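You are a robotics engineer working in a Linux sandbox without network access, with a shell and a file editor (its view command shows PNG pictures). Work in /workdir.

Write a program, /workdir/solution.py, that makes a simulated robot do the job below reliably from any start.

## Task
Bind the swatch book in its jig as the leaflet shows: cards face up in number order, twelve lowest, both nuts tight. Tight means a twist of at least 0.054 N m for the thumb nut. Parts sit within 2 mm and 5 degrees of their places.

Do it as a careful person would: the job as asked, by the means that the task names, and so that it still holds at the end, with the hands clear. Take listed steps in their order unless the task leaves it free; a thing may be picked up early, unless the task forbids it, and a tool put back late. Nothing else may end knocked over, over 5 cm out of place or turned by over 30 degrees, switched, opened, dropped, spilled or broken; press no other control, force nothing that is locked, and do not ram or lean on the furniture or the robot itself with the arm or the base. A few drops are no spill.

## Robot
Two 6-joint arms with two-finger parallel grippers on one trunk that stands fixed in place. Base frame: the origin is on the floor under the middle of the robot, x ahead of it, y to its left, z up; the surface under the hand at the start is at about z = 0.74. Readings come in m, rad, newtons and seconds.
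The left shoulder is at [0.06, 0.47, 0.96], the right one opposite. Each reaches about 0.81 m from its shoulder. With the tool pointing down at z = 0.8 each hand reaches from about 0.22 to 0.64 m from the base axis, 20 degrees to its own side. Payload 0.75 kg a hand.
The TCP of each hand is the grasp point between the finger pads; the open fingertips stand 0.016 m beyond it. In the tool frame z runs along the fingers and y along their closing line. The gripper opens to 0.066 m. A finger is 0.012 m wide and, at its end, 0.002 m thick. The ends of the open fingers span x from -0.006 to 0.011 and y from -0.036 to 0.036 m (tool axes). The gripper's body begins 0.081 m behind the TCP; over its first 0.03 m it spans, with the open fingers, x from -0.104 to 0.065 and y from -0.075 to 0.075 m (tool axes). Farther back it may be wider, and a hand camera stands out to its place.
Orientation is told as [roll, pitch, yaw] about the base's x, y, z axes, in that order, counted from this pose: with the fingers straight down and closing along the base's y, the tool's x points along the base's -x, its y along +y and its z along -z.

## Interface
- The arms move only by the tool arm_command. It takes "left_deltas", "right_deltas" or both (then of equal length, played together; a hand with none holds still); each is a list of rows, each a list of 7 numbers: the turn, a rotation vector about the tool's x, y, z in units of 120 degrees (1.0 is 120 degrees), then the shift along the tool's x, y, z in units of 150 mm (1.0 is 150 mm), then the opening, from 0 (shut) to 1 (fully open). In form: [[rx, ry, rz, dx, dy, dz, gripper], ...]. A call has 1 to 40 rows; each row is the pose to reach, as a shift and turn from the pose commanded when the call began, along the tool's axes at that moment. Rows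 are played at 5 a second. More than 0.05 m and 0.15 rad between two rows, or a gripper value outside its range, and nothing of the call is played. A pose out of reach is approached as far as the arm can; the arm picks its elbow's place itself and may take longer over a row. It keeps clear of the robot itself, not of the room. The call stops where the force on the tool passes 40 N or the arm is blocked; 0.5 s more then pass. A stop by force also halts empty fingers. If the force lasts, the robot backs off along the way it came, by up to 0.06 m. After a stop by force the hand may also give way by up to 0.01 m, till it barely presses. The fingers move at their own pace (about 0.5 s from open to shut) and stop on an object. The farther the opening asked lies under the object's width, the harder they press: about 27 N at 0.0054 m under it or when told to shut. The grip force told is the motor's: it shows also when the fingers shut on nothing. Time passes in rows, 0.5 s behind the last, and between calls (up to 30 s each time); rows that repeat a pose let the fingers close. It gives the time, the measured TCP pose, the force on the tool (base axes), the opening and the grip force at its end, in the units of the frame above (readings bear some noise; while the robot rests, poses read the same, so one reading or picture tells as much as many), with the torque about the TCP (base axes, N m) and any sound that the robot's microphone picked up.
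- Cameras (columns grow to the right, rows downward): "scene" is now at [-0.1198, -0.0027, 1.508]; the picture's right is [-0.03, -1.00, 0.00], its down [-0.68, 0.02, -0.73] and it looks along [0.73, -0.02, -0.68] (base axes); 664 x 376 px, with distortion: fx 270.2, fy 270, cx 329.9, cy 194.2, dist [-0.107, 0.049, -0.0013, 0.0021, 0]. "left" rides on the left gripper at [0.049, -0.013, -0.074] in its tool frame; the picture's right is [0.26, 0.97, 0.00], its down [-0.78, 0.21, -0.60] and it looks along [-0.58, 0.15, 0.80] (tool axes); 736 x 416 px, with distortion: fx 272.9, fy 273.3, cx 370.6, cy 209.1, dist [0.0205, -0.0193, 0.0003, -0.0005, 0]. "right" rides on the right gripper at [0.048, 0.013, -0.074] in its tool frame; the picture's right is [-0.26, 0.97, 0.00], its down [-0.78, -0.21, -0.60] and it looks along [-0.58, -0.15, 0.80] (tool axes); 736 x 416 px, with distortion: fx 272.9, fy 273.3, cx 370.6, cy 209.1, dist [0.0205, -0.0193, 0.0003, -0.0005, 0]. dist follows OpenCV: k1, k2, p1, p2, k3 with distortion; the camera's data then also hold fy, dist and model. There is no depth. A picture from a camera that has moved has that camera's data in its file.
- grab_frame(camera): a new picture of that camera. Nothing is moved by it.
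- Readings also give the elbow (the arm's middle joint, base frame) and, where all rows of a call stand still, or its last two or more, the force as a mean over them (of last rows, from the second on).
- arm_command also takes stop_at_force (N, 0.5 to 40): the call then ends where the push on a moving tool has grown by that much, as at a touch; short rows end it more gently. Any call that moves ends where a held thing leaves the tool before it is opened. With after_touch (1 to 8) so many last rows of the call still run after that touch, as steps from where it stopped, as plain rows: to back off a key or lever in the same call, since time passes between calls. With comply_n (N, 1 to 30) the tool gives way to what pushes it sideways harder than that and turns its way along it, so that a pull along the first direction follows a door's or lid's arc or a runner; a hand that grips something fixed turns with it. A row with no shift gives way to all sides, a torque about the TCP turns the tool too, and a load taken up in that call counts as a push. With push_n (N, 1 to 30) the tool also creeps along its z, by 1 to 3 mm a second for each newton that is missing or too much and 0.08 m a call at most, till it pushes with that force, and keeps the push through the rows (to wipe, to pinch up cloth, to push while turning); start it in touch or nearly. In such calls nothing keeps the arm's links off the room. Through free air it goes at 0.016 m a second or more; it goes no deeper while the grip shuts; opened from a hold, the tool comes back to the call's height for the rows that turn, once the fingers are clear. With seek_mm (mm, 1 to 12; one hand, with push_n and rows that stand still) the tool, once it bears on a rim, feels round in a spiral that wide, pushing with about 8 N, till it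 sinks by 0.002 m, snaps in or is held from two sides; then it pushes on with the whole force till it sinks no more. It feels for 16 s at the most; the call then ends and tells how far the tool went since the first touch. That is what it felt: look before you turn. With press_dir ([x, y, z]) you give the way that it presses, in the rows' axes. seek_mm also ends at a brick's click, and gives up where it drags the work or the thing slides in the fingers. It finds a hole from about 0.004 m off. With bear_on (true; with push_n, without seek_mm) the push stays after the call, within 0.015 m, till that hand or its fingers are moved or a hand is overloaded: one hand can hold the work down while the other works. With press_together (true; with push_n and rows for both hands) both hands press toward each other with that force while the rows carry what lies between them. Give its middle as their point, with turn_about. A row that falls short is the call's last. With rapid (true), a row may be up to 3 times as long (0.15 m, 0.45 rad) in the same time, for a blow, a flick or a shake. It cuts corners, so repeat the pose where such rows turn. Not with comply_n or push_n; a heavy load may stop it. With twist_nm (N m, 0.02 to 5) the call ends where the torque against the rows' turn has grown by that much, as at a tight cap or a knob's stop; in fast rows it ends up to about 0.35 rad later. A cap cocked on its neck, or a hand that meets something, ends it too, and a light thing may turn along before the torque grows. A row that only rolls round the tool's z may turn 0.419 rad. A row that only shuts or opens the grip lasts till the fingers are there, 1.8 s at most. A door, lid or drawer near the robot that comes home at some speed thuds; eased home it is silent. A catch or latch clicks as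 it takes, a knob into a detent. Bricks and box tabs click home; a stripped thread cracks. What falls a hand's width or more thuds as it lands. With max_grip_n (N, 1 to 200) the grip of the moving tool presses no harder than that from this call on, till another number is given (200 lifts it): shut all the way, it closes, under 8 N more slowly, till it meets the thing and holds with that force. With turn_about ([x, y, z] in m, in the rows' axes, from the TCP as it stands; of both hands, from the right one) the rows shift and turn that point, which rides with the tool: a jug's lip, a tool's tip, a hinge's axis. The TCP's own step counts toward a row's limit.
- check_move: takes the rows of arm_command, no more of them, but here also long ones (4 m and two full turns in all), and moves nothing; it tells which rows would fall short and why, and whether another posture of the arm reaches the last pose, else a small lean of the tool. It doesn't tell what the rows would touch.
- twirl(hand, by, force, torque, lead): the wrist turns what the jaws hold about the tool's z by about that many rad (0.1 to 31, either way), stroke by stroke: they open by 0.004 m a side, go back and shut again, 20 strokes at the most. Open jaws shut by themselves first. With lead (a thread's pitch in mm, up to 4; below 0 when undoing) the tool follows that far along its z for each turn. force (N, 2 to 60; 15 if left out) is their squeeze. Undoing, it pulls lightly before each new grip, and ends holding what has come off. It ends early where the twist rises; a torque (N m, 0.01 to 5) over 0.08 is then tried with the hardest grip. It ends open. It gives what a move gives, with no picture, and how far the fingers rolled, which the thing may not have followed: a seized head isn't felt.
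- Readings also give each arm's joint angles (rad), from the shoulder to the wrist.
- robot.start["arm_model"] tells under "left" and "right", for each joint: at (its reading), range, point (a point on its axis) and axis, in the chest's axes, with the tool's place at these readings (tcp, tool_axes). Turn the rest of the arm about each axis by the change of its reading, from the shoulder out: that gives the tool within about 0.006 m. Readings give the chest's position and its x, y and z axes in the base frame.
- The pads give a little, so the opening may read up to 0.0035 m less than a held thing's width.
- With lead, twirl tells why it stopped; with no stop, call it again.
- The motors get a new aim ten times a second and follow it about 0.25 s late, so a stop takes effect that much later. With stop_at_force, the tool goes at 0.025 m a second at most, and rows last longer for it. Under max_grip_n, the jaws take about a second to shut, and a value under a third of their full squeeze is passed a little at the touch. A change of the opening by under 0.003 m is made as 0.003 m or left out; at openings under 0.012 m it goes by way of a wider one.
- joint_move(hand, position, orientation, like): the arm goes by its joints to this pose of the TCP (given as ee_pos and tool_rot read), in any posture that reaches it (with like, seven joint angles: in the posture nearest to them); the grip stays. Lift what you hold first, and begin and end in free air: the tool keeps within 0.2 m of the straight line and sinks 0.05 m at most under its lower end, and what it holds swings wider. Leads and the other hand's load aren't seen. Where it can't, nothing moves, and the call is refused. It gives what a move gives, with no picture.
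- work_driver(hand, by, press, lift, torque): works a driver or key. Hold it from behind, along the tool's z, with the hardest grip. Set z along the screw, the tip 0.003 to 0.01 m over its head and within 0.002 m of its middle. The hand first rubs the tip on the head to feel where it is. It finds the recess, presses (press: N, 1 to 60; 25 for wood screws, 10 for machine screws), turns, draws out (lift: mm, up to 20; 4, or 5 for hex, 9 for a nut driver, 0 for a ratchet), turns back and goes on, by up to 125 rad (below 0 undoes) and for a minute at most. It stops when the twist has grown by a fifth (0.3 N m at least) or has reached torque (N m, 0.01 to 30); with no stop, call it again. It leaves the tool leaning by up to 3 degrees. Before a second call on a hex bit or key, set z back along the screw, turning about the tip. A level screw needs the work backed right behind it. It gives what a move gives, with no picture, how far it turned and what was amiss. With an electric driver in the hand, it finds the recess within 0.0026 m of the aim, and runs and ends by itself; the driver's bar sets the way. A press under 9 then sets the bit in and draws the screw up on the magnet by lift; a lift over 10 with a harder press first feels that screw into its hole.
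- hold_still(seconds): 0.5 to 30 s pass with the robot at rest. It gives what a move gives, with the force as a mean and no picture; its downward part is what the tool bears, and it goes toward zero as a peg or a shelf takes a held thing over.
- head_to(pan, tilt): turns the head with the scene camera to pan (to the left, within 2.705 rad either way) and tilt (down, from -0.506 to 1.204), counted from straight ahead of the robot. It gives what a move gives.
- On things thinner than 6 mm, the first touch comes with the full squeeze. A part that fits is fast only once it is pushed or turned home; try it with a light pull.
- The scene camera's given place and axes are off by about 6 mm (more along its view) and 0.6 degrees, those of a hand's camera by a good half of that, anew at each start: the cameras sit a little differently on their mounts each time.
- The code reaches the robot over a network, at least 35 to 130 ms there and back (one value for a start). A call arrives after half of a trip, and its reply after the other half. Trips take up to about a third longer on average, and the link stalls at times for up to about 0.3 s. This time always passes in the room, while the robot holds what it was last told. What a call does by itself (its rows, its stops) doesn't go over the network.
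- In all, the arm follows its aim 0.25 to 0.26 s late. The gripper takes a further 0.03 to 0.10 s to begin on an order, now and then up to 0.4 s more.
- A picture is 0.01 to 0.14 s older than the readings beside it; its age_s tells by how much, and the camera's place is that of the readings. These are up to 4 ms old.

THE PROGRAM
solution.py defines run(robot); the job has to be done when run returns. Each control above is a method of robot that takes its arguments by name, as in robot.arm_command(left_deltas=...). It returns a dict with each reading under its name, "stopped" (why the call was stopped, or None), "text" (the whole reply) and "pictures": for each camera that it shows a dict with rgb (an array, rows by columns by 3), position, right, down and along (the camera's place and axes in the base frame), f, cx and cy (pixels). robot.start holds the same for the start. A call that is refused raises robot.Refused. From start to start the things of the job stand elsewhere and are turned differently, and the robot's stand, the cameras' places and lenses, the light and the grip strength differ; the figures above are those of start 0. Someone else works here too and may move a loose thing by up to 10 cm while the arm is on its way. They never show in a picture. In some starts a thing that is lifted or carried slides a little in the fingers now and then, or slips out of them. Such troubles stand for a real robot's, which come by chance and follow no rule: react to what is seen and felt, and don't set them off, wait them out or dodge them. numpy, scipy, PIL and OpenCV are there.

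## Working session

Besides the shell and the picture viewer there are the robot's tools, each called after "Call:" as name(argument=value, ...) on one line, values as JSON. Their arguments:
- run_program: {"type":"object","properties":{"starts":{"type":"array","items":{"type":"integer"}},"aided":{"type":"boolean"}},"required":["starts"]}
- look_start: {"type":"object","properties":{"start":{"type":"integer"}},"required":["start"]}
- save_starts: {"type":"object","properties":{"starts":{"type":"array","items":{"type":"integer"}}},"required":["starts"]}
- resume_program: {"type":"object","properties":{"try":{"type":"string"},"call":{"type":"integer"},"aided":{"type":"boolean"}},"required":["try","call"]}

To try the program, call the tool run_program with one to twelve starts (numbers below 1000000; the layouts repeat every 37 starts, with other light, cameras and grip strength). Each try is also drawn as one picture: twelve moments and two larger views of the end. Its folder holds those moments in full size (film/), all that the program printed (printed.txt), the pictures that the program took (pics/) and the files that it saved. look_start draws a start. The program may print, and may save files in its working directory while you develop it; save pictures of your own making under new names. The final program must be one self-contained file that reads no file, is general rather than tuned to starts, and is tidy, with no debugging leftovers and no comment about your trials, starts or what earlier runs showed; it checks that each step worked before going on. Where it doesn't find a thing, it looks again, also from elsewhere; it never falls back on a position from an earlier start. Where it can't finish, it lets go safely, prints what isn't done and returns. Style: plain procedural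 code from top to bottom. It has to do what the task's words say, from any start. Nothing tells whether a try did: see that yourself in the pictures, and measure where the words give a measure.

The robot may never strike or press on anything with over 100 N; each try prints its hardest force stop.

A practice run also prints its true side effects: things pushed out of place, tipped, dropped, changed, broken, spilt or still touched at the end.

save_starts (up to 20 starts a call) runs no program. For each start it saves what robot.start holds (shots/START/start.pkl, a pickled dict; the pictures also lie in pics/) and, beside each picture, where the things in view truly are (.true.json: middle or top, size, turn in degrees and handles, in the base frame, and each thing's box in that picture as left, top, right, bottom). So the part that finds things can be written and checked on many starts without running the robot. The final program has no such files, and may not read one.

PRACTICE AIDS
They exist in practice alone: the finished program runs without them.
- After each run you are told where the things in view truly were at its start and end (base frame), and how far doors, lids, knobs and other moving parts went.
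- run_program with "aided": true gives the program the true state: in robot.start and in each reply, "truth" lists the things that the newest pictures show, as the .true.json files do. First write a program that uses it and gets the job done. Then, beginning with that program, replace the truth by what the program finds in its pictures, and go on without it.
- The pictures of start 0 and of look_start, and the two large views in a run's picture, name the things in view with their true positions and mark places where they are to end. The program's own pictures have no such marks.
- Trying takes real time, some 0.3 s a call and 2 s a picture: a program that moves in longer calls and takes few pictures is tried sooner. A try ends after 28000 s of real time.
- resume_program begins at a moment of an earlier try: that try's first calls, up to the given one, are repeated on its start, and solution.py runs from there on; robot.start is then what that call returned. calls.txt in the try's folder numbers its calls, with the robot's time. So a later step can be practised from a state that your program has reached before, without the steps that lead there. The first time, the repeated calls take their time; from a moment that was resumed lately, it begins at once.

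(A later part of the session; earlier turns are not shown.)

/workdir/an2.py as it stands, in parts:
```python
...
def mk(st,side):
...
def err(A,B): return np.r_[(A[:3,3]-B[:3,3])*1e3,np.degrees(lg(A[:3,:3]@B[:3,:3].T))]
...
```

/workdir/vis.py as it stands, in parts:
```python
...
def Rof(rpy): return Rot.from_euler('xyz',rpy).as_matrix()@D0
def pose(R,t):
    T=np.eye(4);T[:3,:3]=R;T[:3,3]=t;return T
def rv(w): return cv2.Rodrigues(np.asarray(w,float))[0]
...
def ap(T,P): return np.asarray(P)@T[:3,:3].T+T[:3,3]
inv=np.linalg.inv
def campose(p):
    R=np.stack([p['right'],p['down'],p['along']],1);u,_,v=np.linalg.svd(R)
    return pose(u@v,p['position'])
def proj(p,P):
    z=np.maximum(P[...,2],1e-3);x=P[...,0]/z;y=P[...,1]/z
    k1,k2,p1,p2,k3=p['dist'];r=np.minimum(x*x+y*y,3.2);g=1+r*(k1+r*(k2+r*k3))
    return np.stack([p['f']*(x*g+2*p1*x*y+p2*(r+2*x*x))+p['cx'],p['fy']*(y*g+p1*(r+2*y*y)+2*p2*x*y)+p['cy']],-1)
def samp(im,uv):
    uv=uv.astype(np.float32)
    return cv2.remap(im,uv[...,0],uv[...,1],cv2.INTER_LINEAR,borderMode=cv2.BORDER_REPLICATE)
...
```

View /workdir/pics/m.png

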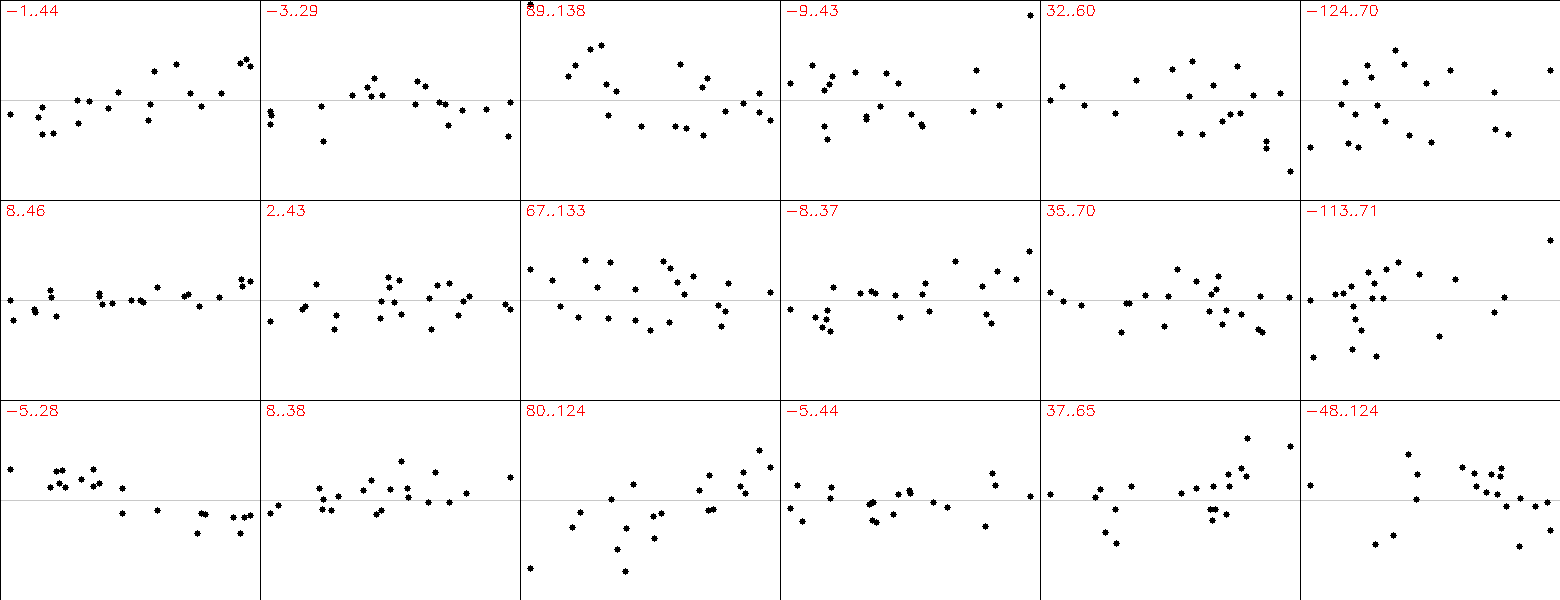

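```bash
cd /workdir; cat > an6.py <<'E'
from an2 import *
for runs,side in((['005_start4','007_start4'],'left'),(['005_start0'],'left'),(['005_start0'],'right')):
    st=pickle.load(open(f'shots/{runs[0].split("start")[1]}/start.pkl','rb'))
    D=pickle.load(open(f'runs/{runs[0]}/fit.pkl','rb'))
    if len(runs)>1: D+=pickle.load(open(f'runs/{runs[1]}/fit.pkl','rb'))[41:49]
    fk=mk(st,side);d=[x for x in D if x['side']==side and x['rms']<.45 and x['n']>150]
    ik=lambda T,q:least_squares(lambda z:err(fk(z),T),q).x
    Q=np.array([ik(x['Tr'],np.array(x['rd'][side+'_joint angles'])[J]) for x in d]);qm=Q.mean(0)
    X=inv(d[0]['Tr'])@d[0]['C0']
    def grav(q):
        T,A,P=fk(q,True)
        ms=[(1,(P[1]+P[2])/2,.8),(2,(P[2]+P[4])/2,.7),(4,(P[4]+T[:3,3])/2,.7)]
        return np.array([sum(np.cross(c-P[i],[0,0,-9.8*m])@A[i] for k,c,m in ms if (k>=i or k==4)) for i in range(6)])
    G=[grav(q) for q in Q]
    for name,w in(('base',[1,0,0,0,0]),('gain',[0,1,0,0,0]),('gain+sag',[0,1,1,0,0]),('base+gain+sag',[1,1,1,0,0]),('scale',[0,0,0,1,0]),('sin',[0,0,1,0,1]),('all',[1,1,1,1,1])):
        def res(z):
            o=[]
            for q,g,x in zip(Q,G,d):
                C=x['C'].copy();C[2,3]+=w[3]*z[30]*(C[2,3]-.757)
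                o.append(err(pose(rv(w[0]*z[12:15]),w[0]*z[15:18])@fk(q+z[:6]+w[1]*z[18:24]*(q-qm)+w[2]*z[24:30]*g+w[4]*(z[31:37]*np.sin(2*q)+z[37:43]*np.cos(2*q)))@X@pose(rv(z[6:9]),z[9:12]),C))
            return np.array(o)
        r=least_squares(lambda z:np.r_[(res(z)*[1,1,1,4,4,4]).ravel()*3,z[:6]/.05,z[6:9]/.006,z[9:12]/.004,z[12:]/.02],np.zeros(43));z=r.x
        print(f'{name:14s}','res',res(z).std(0),'camt',z[9:12]*1e3,*([z[12:18]*1e3] if w[0] else []),*(['g%',z[18:24]*100] if w[1] else []),*(['s',z[30]] if w[3] else []))
    print()
E
python3 an6.py
```

```text
base           res [0.33 0.24 0.28 0.08 0.06 0.06] camt [-1.37  3.28  3.94] [  1.5   10.22   5.45 -13.64   1.03   0.16]
gain           res [0.5  0.71 0.45 0.14 0.14 0.14] camt [-1.81  2.47  4.48] g% [ 1.05  0.77 -0.45 -0.44 -1.08  0.11]
gain+sag       res [0.52 0.65 0.42 0.15 0.13 0.13] camt [-1.71  2.53  4.39] g% [ 1.04  2.73 -0.54  1.05 -1.67  0.12]
base+gain+sag  res [0.32 0.22 0.24 0.07 0.05 0.07] camt [-1.35  3.61  3.49] [  2.25  11.39   6.03 -14.96   1.79  -0.67] g% [-0.27  0.57  0.05 -0.29 -0.21  0.01]
scale          res [0.51 1.27 0.53 0.17 0.07 0.13] camt [-2.19  2.74  3.57] s -0.010392338205993178
sin            res [0.48 0.53 0.4  0.14 0.14 0.12] camt [-1.82  2.36  4.59]
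all            res [0.3  0.2  0.23 0.06 0.05 0.06] camt [-1.36  3.57  3.56] [  2.53  11.67   6.09 -14.94   2.04  -1.66] g% [-0.34 -0.16 -1.12  0.76  0.1   0.03] s -0.00442804177412511

base           res [0.31 0.17 0.26 0.11 0.04 0.07] camt [-1.1   0.82  4.28] [-0.31 -1.65  1.16 -1.73 -1.27  0.1 ]
gain           res [0.44 0.45 0.3  0.11 0.07 0.09] camt [-1.62  0.2   4.8 ] g% [ 0.52  0.57  0.06 -0.01 -0.14  0.13]
gain+sag       res [0.42 0.42 0.29 0.11 0.06 0.09] camt [-1.62  0.29  4.67] g% [ 0.49 -0.16 -0.21  0.66 -0.43  0.13]
base+gain+sag  res [0.29 0.14 0.23 0.1  0.04 0.07] camt [-1.17  1.02  4.03] [ 0.63 -0.21  1.66 -2.9  -0.24 -1.13] g% [-0.01 -0.21  0.2   0.28 -0.06  0.04]
scale          res [0.38 0.65 0.37 0.13 0.05 0.1 ] camt [-1.69  0.6   3.93] s -0.0025140460533686288
sin            res [0.39 0.41 0.27 0.12 0.08 0.09] camt [-1.62  0.03  4.95]
all            res [0.28 0.14 0.22 0.09 0.05 0.06] camt [-1.18  1.06  4.02] [ 1.05 -0.03  1.64 -2.84  0.15 -2.74] g% [-0.   -0.25  0.32 -0.06 -0.24  0.07] s -0.006099780392373948

base           res [0.39 0.22 0.27 0.09 0.09 0.06] camt [-1.39  0.95 -2.42] [-0.95 -0.12  2.77  5.3   0.79 -1.48]
gain           res [0.43 0.4  0.23 0.07 0.09 0.13] camt [-1.15  1.55 -3.51] g% [-1.21  0.13  1.11  0.78  1.14 -0.1 ]
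gain+sag       res [0.39 0.39 0.25 0.08 0.09 0.12] camt [-1.17  1.52 -3.49] g% [-1.22  0.89  1.24  0.23  1.51 -0.1 ]
base+gain+sag  res [0.34 0.23 0.2  0.06 0.07 0.04] camt [-1.37  1.3  -2.86] [-1.62  1.66  2.01  3.42  0.06 -1.9 ] g% [-0.11  2.29  0.52  0.62  0.21  0.  ]
scale          res [0.9  0.99 0.53 0.08 0.09 0.12] camt [-0.7   0.52 -2.37] s -0.0022683277056664334
sin            res [0.38 0.35 0.23 0.06 0.09 0.12] camt [-1.19  1.48 -3.38]
all            res [0.32 0.23 0.19 0.06 0.07 0.04] camt [-1.37  1.29 -2.87] [-1.06  1.32  2.64  3.97  0.75 -2.29] g% [0.49 0.26 0.22 0.6  0.07 0.1 ] s -0.0026241884015695935
```

```bash
cd /workdir
cat > an7.py <<'E'
from an2 import *
log=pickle.load(open('runs/004_start0/log.pkl','rb'))
P=[r for r in log if 'right' in r.get('pictures',{})]
st=pickle.load(open('shots/0/start.pkl','rb'))
X=inv(pose(Rof(st['right_tool_rot']),st['right_ee_pos']))@campose(st['pictures']['right'])
print(X.round(4));print((inv(pose(Rof(st['left_tool_rot']),st['left_ee_pos']))@campose(st['pictures']['left'])).round(4))
X=X@pose(np.eye(3),[-.00137,.0011,-.0027])
ims=[]
for k,o in((1,.066),(5,.033),(6,0)):
    p=P[k]['pictures']['right'];im=(255*(p['rgb']/255.)**.5).astype(np.uint8)
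    S=3;im=cv2.resize(im,None,fx=S,fy=S,interpolation=cv2.INTER_CUBIC)
    for s in(1,-1):
        for x in(-.006,.006):
            for z in(.016,.011,.006,0,-.01,-.02):
                u=proj(p,ap(inv(X),np.array([x,s*o/2,z])))
                cv2.circle(im,tuple(((u+.5)*S).astype(int)),2,(255,0,0) if x>0 else (0,255,0),-1)
    ims.append(im[60*S:270*S,210*S:560*S])
cv2.imwrite('pics/m.png',np.vstack(ims)[...,::-1])
E
python3 an7.py
```

```text
[[-0.26 -0.78 -0.58  0.05]
 [ 0.97 -0.21 -0.15  0.01]
 [-0.   -0.6   0.8  -0.07]
 [ 0.    0.    0.    1.  ]]
[[ 0.26 -0.78 -0.58  0.05]
 [ 0.97  0.2   0.15 -0.01]
 [-0.   -0.6   0.8  -0.07]
 [ 0.    0.    0.    1.  ]]
```

View /workdir/pics/m.png

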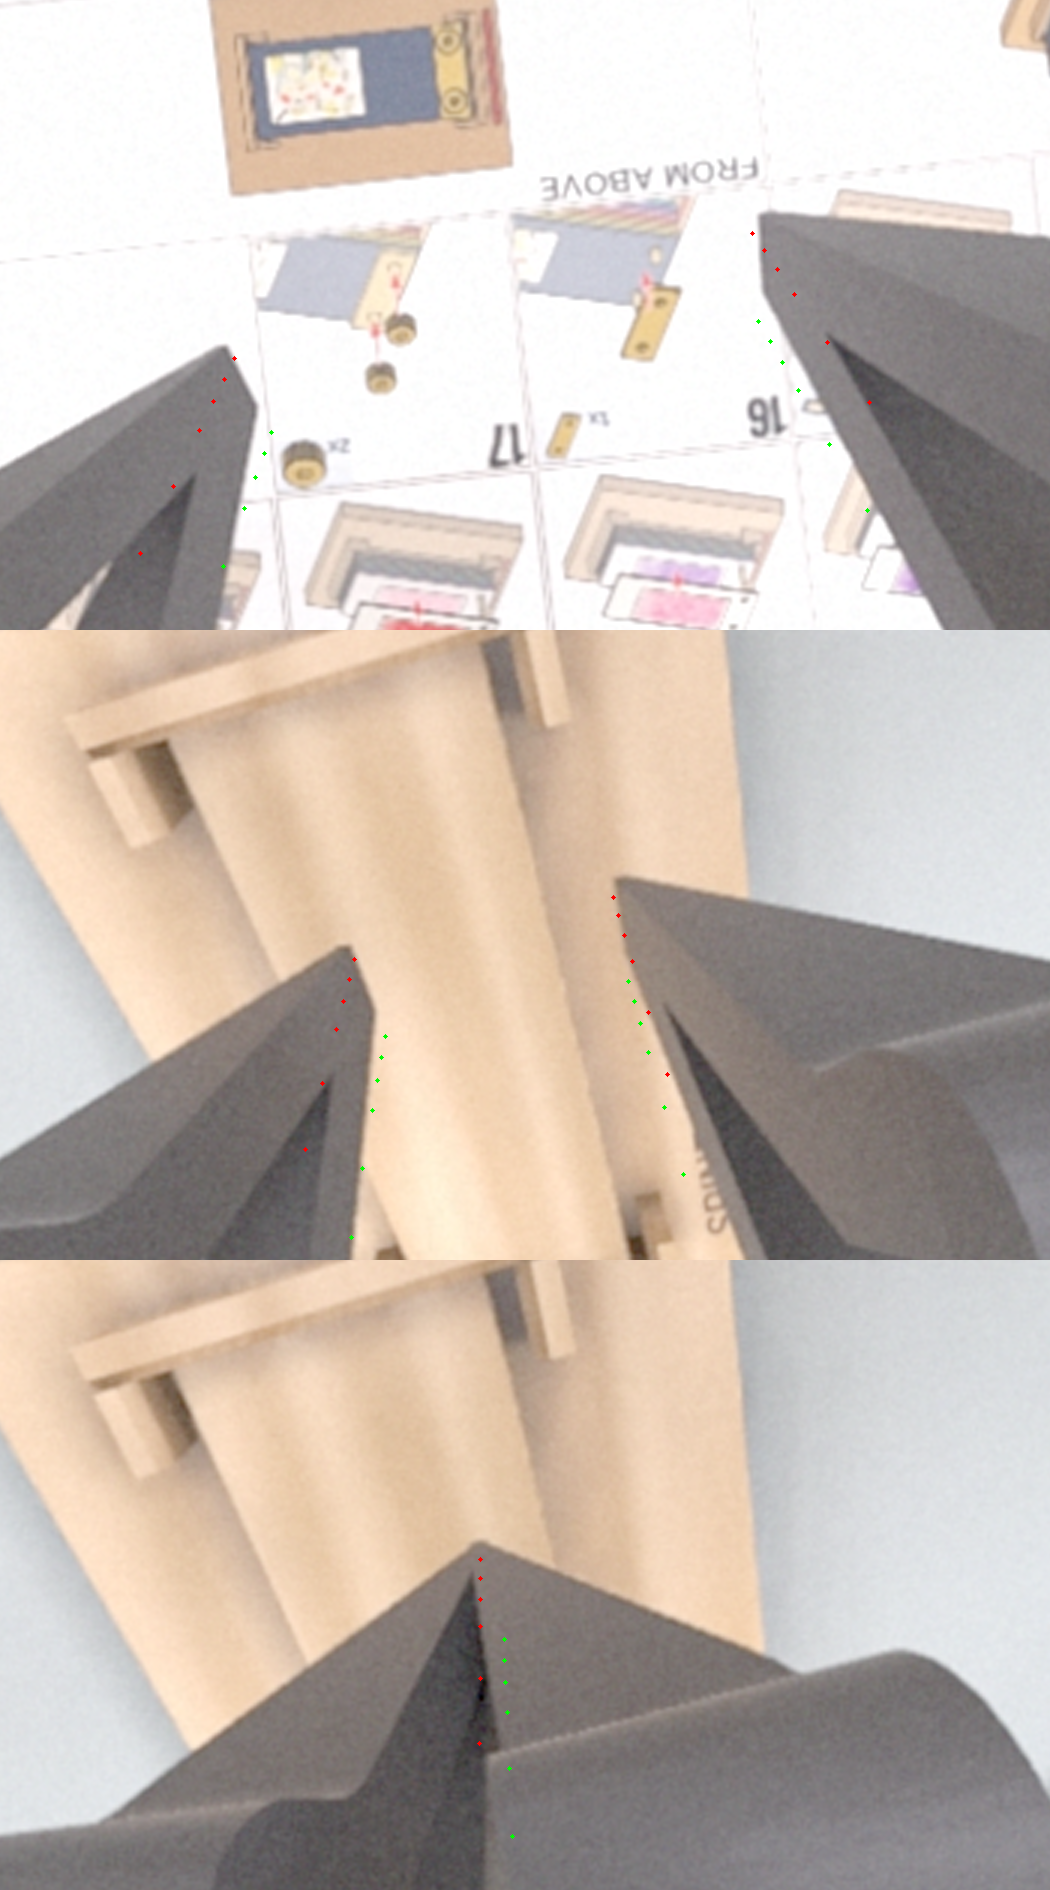

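```bash
cd /workdir; cat > fing.py <<'E'
from an2 import *
from scipy.sparse import lil_matrix
np.set_printoptions(precision=4)
log=pickle.load(open('runs/004_start0/log.pkl','rb'))
P=[r for r in log if 'right' in r.get('pictures',{})]
V=[];Xs=[]
for s in range(37):
    st=pickle.load(open(f'shots/{s}/start.pkl','rb'))
    for side in('right','left'):
        Xs.append(inv(pose(Rof(st[side+'_tool_rot']),st[side+'_ee_pos']))@campose(st['pictures'][side]))
        V.append((len(Xs)-1,st['pictures'][side],.066))
print('given mounts', np.array([x[:3,3] for x in Xs[::2]]).mean(0),np.array([x[:3,3] for x in Xs[::2]]).std(0),np.array([x[:3,3] for x in Xs[1::2]]).mean(0))
V+=[(0,P[1]['pictures']['right'],.066),(0,P[5]['pictures']['right'],log[12]['right_opening'] if 0 else .033)]
print([r['right_opening'] for r in log if 'right_opening' in r])
X0=Xs[0]@pose(np.eye(3),[-.00137,.0011,-.0027]);p=V[0][1]
obs=[(.066,1,(765,213),(1050,238)),(.066,-1,(225,346),(0,468)),(.033,1,(618,247),(1050,332)),(.033,-1,(347,315),(0,525)),(0,1,(480,282),(800,412)),(0,-1,(480,282),(110,552))]
def f(z):
    o=[]
    for op,s,a,b in obs:
        a=np.array(a)/3+[210,60]-.5;b=np.array(b)/3+[210,60]-.5;n=np.array([a[1]-b[1],b[0]-a[0]]);n/=np.linalg.norm(n)
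        for q in([z[0],z[1],.016],[z[2],z[3],-.02]):
            o.append((proj(p,ap(inv(X0),np.array([q[0],s*(q[1]+op/2),q[2]])))-a)@n)
    return o
r=least_squares(f,[.008,.001,.015,.02]);print(r.x,np.abs(r.fun).max())
# model: xa ya | xd yd (z=-.02) | tip: y0 zt | back: xb (z=.016) xc (z=-.03)
m=np.r_[r.x,.001,.016,-.002,-.011]
def model(m,op):
    Pp=[];Tt=[];sg=[]
    for s in(1,-1):
        for a,b,ts,pol in(([m[0],m[1],.016],[m[2],m[3],-.02],np.linspace(.08,.8,14),1),([.006,m[4],m[5]],[0,m[4],m[5]],np.linspace(0,1,4),-1),([m[6],m[4],.016],[m[7],m[4],-.03],np.linspace(.08,1,14),-1)):
            a=np.array(a);b=np.array(b);k=np.array([1,s,1])
            for t in ts: Pp.append((a+t*(b-a)+[0,op/2,0])*k);Tt.append((b-a)*k);sg.append(pol*s)
    return np.array(Pp),np.array(Tt),np.array(sg)
def pr(X,p,m,op):
    Pp,Tt,sg=model(m,op);Xi=inv(X);a=proj(p,ap(Xi,Pp));t=proj(p,ap(Xi,Pp+Tt*.01))-a
    n=np.stack([t[:,1],-t[:,0]],1);n*=sg[:,None]/np.linalg.norm(n,axis=1)[:,None];return a,n
Z=np.zeros((len(Xs),6));G=[cv2.GaussianBlur(np.log(v[1]['rgb'].max(2)+30.).astype(np.float32),(0,0),.6) for v in V];G2=[cv2.GaussianBlur(v[1]['rgb'].max(2).astype(np.float32),(0,0),.6) for v in V]
mt=lambda i,z:Xs[i]@pose(rv(z[:3]),z[3:])
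def meas(k,rad):
    i,p,op=V[k];a,n=pr(mt(i,Z[i]),p,m,op);ss=np.arange(-rad-1,rad+1.01,.5)
    q=samp(G[k] if rad>3 else G2[k],a[:,None]+n[:,None]*ss[None,:,None]);d=q[:,2:]-q[:,:-2];kk=d[:,1:-1].argmax(1)+1;j=np.arange(len(kk))
    y0,y1,y2=d[j,kk-1],d[j,kk],d[j,kk+1];return a+n*(ss[kk+1]+np.clip(.25*(y0-y2)/np.minimum(y0-2*y1+y2,-1e-6),-.5,.5))[:,None],n
for it,rad in enumerate((25,15,8,4,3,2,2)):
    M=[meas(k,rad) for k in range(len(V))];n1=len(M[0][0])
    def f(x):
        Zz=x[8:].reshape(-1,6)
        return np.r_[np.concatenate([((pr(mt(i,Zz[i]),p,x[:8],op)[0]-q)*n).sum(1) for (i,p,op),(q,n) in zip(V,M)]),(Zz/([.004]*3+[.003]*3)).ravel()*.5,(x[:8]-m)*(1e4 if it<2 else 10)]
    S=lil_matrix((n1*len(V)+Z.size+8,8+Z.size));S[:n1*len(V),:8]=1
    for k,v in enumerate(V): S[k*n1:k*n1+n1,8+6*v[0]:14+6*v[0]]=1
    for k in range(Z.size): S[n1*len(V)+k,8+k]=1
    for k in range(8): S[n1*len(V)+Z.size+k,k]=1
    r=least_squares(f,np.r_[m,Z.ravel()],jac_sparsity=S,loss='soft_l1',f_scale=max(.4,rad/8),x_scale=.001,max_nfev=12)
    m=r.x[:8];Z=r.x[8:].reshape(-1,6);e=np.abs(r.fun[:n1*len(V)]).reshape(len(V),-1)
    print(rad,m*1e3,np.median(e),np.median(e,1).max())
print(Z.mean(0)*1e3,Z.std(0)*1e3,np.abs(Z).max(0)*1e3);print(Z[[0,1,8,9]]*1e3);print(np.median(r.fun[:n1*len(V)].reshape(len(V),-1),0).round(1))
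print(np.array([mt(i,Z[i])[:3,3] for i in range(0,74,2)]).mean(0),np.array([mt(i,Z[i])[:3,3] for i in range(0,74,2)]).std(0))
pickle.dump((m,[mt(i,Z[i]) for i in range(74)]),open('fing.pkl','wb'))
E
time python3 fing.py
```

```text
given mounts [ 0.0486  0.013  -0.0734] [0.0003 0.0003 0.0002] [ 0.0488 -0.0128 -0.0748]
[0.066, 0.066, 0.0, 0.0658, 0.0658, 0.0658, 0.0658, 0.0658, 0.0329, 0.0, 0.0658, 0.0658, 0.0658, 0.0658]
[0.008  0.001  0.0161 0.0156] 1.4469681678835764
25 [  8.1878   0.9656  15.9946  14.47     1.1657  16.8087  -2.9973 -10.7406] 0.26454267973473866 1.1087776083156964
15 [  8.1473   0.9573  16.2081  14.06     1.3653  16.893   -3.1579 -10.7389] 0.20365623317142606 0.6559444458414648
8 [  7.5585   3.4938  17.0479  12.2013   2.2061  22.1077  -6.0835 -13.568 ] 0.15941027276499947 0.8256080335243373
4 [  7.3104   3.9591  16.7367  12.9736   2.4409  22.6792  -6.6822 -14.1441] 0.13634395082031245 0.5026360563621416
3 [  7.3005   3.8769  16.6817  12.9538   2.1914  22.1511  -6.4718 -13.8414] 0.13070389443880537 0.6225996377709881
2 [  7.2632   4.0415  16.6724  13.0286   2.2061  22.1994  -6.4903 -13.8606] 0.11893382744361541 0.4921924650940209
2 [  7.2614   4.0387  16.6835  12.9933   2.1954  22.1733  -6.4724 -13.8382] 0.1101037714785795 0.4952826249912004
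[ 3.2492  0.9863 -0.017  -0.0926  0.5119  0.4083] [ 5.6175 31.437  10.3882  2.9657  1.8221  3.8493] [14.501  48.4687 19.3153  6.1698  3.9062  9.7584]
[[  9.308   23.6859   5.6466  -3.8218   1.8813  -1.3987]
 [ -4.5215 -34.5827  -9.8309   1.4184   2.3432   6.0819]
 [ -1.9811  25.1553  10.5707  -3.8292   0.9835   4.4687]
 [ -4.8378 -31.5694 -13.3392   0.5873   2.5339   3.4132]]
[ 0.   0.1  0.   0.   0.  -0.  -0.   0.   0.  -0.   0.   0.   0.  -0.   1.3 -0.1 -0.1 -0.2 -0.  -0.1 -0.  -0.  -0.   0.  -0.   0.   0.   0.  -0.   0.   0.   0.   0.   0.   0.   0.   0.   0.  -0.
 -0.   0.   0.   0.   0.   0.   0.   1.  -0.  -0.1 -0.1 -0.   0.  -0.  -0.  -0.  -0.   0.   0.  -0.   0.   0.   0.  -0.   0. ]
[ 0.0487  0.0103 -0.0738] [0.0026 0.0017 0.003 ]
real	0m39.316s
user	0m38.880s
sys	0m0.478s
```

```bash
cd /workdir; python3 - <<'E'
s=open('fing.py').read()
s=s.replace("m=np.r_[r.x,.001,.016,-.002,-.011]","m=np.r_[r.x,.001,.016,-.002,-.011,.001,.001]")
s=s.replace("([m[6],m[4],.016],[m[7],m[4],-.03],np.linspace(.08,1,14),-1)","([m[6],m[8],.016],[m[7],m[9],-.03],np.linspace(.12,1,14),-1)")
s=s.replace("x[8:]","x[10:]").replace("x[:8]","x[:10]").replace("Z.size+8,8+Z.size","Z.size+10,10+Z.size").replace(",:8]=1",",:10]=1").replace("8+6*v[0]:14+6*v[0]","10+6*v[0]:16+6*v[0]").replace("+k,8+k]","+k,10+k]").replace("range(8)","range(10)")
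s=s.replace("loss='soft_l1',f_scale=max(.4,rad/8),","")
s=s.replace("return np.r_[np.concatenate(","return np.r_[(lambda e:e/(1+(e/max(.4,rad/8))**2)**.25)(np.concatenate(").replace("zip(V,M)]),","zip(V,M)])),")
open('fing.py','w').write(s)
E
time python3 fing.py
```

```text
given mounts [ 0.0486  0.013  -0.0734] [0.0003 0.0003 0.0002] [ 0.0488 -0.0128 -0.0748]
[0.066, 0.066, 0.0, 0.0658, 0.0658, 0.0658, 0.0658, 0.0658, 0.0329, 0.0, 0.0658, 0.0658, 0.0658, 0.0658]
[0.008  0.001  0.0161 0.0156] 1.4469681678835764
25 [  8.578    1.0885  16.3217  15.394    0.4163  15.7784  -1.8961 -11.9665   0.5806   1.8801] 0.23024348436692196 0.5746598313606065
15 [  8.8006   1.1075  16.5783  15.2834   0.2093  15.6044  -1.6163 -12.7472   0.4435   2.3344] 0.18267942948705107 0.28296253627459594
8 [  8.1613   2.446   15.7414  17.1581  -0.0383  15.489   -0.963  -17.2199  -0.1153   4.2764] 0.11910988226423022 0.17254003560856
4 [  8.1693   2.3034  15.7032  17.1676  -0.058   15.3673  -0.8894 -17.4276  -0.1523   4.3751] 0.10586885900463569 0.17220660564054724
3 [  8.2642   2.2613  15.7626  17.0869  -0.139   15.3879  -0.8773 -17.339   -0.2615   4.2558] 0.10734074847854322 0.14856948886256022
2 [  8.2577   2.3229  15.7656  17.128   -0.1275  15.4305  -0.8972 -17.3815  -0.2488   4.2824] 0.09176276187107602 0.14586179077501044
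2 [  8.2676   2.2906  15.7636  17.128   -0.1301  15.4232  -0.8971 -17.3628  -0.2512   4.2744] 0.08947046459831702 0.13805835256340293
[-0.0496  0.6786  0.1075 -0.0639 -0.0618 -0.0429] [2.1314 2.3776 3.3725 2.0839 2.1242 3.7327] [ 5.4643  6.9142  8.7512  5.0394  4.5737 10.24  ]
[[ 0.3584 -1.8326 -2.013  -1.5379  0.8118 -1.9139]
 [-2.6134 -1.3126  2.164  -1.4454  2.2804  5.6171]
 [-0.6742 -1.8685  1.7547 -1.5165  0.8984  3.7957]
 [-1.1003  0.7845 -1.5851 -2.2503  2.6534  2.912 ]]
[ 0.1  0.   0.   0.   0.   0.  -0.  -0.   0.  -0.  -0.   0.   0.   0.   0.  -0.  -0.  -0.1  0.  -0.  -0.  -0.  -0.  -0.   0.   0.  -0.  -0.   0.   0.   0.  -0.   0.   0.   0.  -0.  -0.  -0.  -0.
  0.   0.   0.   0.  -0.   0.   0.   0.   0.  -0.  -0.   0.1  0.  -0.  -0.  -0.  -0.  -0.   0.   0.  -0.  -0.  -0.   0.  -0. ]
[ 0.0487  0.0132 -0.0738] [0.0029 0.0023 0.0028]
real	0m41.069s
user	0m40.915s
sys	0m0.340s
```

```bash
cd /workdir
cat > an8.py <<'E'
from an2 import *
import json
log=pickle.load(open('runs/005_start0/log.pkl','rb'));D=pickle.load(open('runs/005_start0/fit.pkl','rb'))
pics=[e[3]['pictures'][e[1]] for e in log if e[0]=='pic' and e[1]!='scene' and e[2][e[1]+'_opening']>=.06]
B={'left':pose(rv([0,0,.00706]),[.35903,.13613,.757]),'right':pose(rv([0,0,-.01307]),[.33103,-.44189,.757])}
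ims=[]
for side,slots in(('left',[(0,0),(0,1),(1,0),(1,1),(2,0),(2,1),(3,0),(3,1)]),('right',[(1,1),(1,0),(2,1),(2,0),(3,1)])):
  for a,b in slots:
    T=B[side]@pose(rv([0,0,np.pi/2]),[a*.082,b*.15,0])
    x,y=np.meshgrid(np.arange(.075,-.075,-.00025)-.000125,np.arange(-.035,.035,.00025)+.000125);P=ap(T,np.stack([x,y,0*x],-1))
    acc=0;W=1e-9
    for p,d in zip(pics,D):
        if d['rms']>.4 or d['n']<100: continue
        Pc=ap(inv(d['C']),P);uv=proj(p,Pc);dark=cv2.dilate(cv2.morphologyEx((p['rgb'].max(2)<70).astype(np.uint8),cv2.MORPH_OPEN,np.ones((25,25))),np.ones((31,31))).astype(np.float32)
        w=(uv[...,0]>1)*(uv[...,0]<734)*(uv[...,1]>1)*(uv[...,1]<414)*(samp(dark,uv)<.1)*(Pc[...,2]>.03)*(np.abs(Pc[...,:2]/Pc[...,2:]).max(-1)<1.4)*(.1/np.linalg.norm(Pc,axis=-1))**8
        acc=acc+samp(p['rgb'].astype(np.float32),uv)*w[...,None];W=W+w
    im=(acc/W[...,None]).clip(0,255).astype(np.uint8)
    for k in range(20,600,40): im[:5,k]=(255,0,0);im[-5:,k]=(255,0,0)
    for k in range(20,280,40): im[k,:5]=(255,0,0)
    ims.append(im)
cv2.imwrite('pics/m.png',np.vstack([np.hstack(ims[i:i+2]) for i in(0,2,4,8)]+[np.hstack(ims[-2:])])[...,::-1])
E
python3 an8.py
```

```text
(no output)
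```

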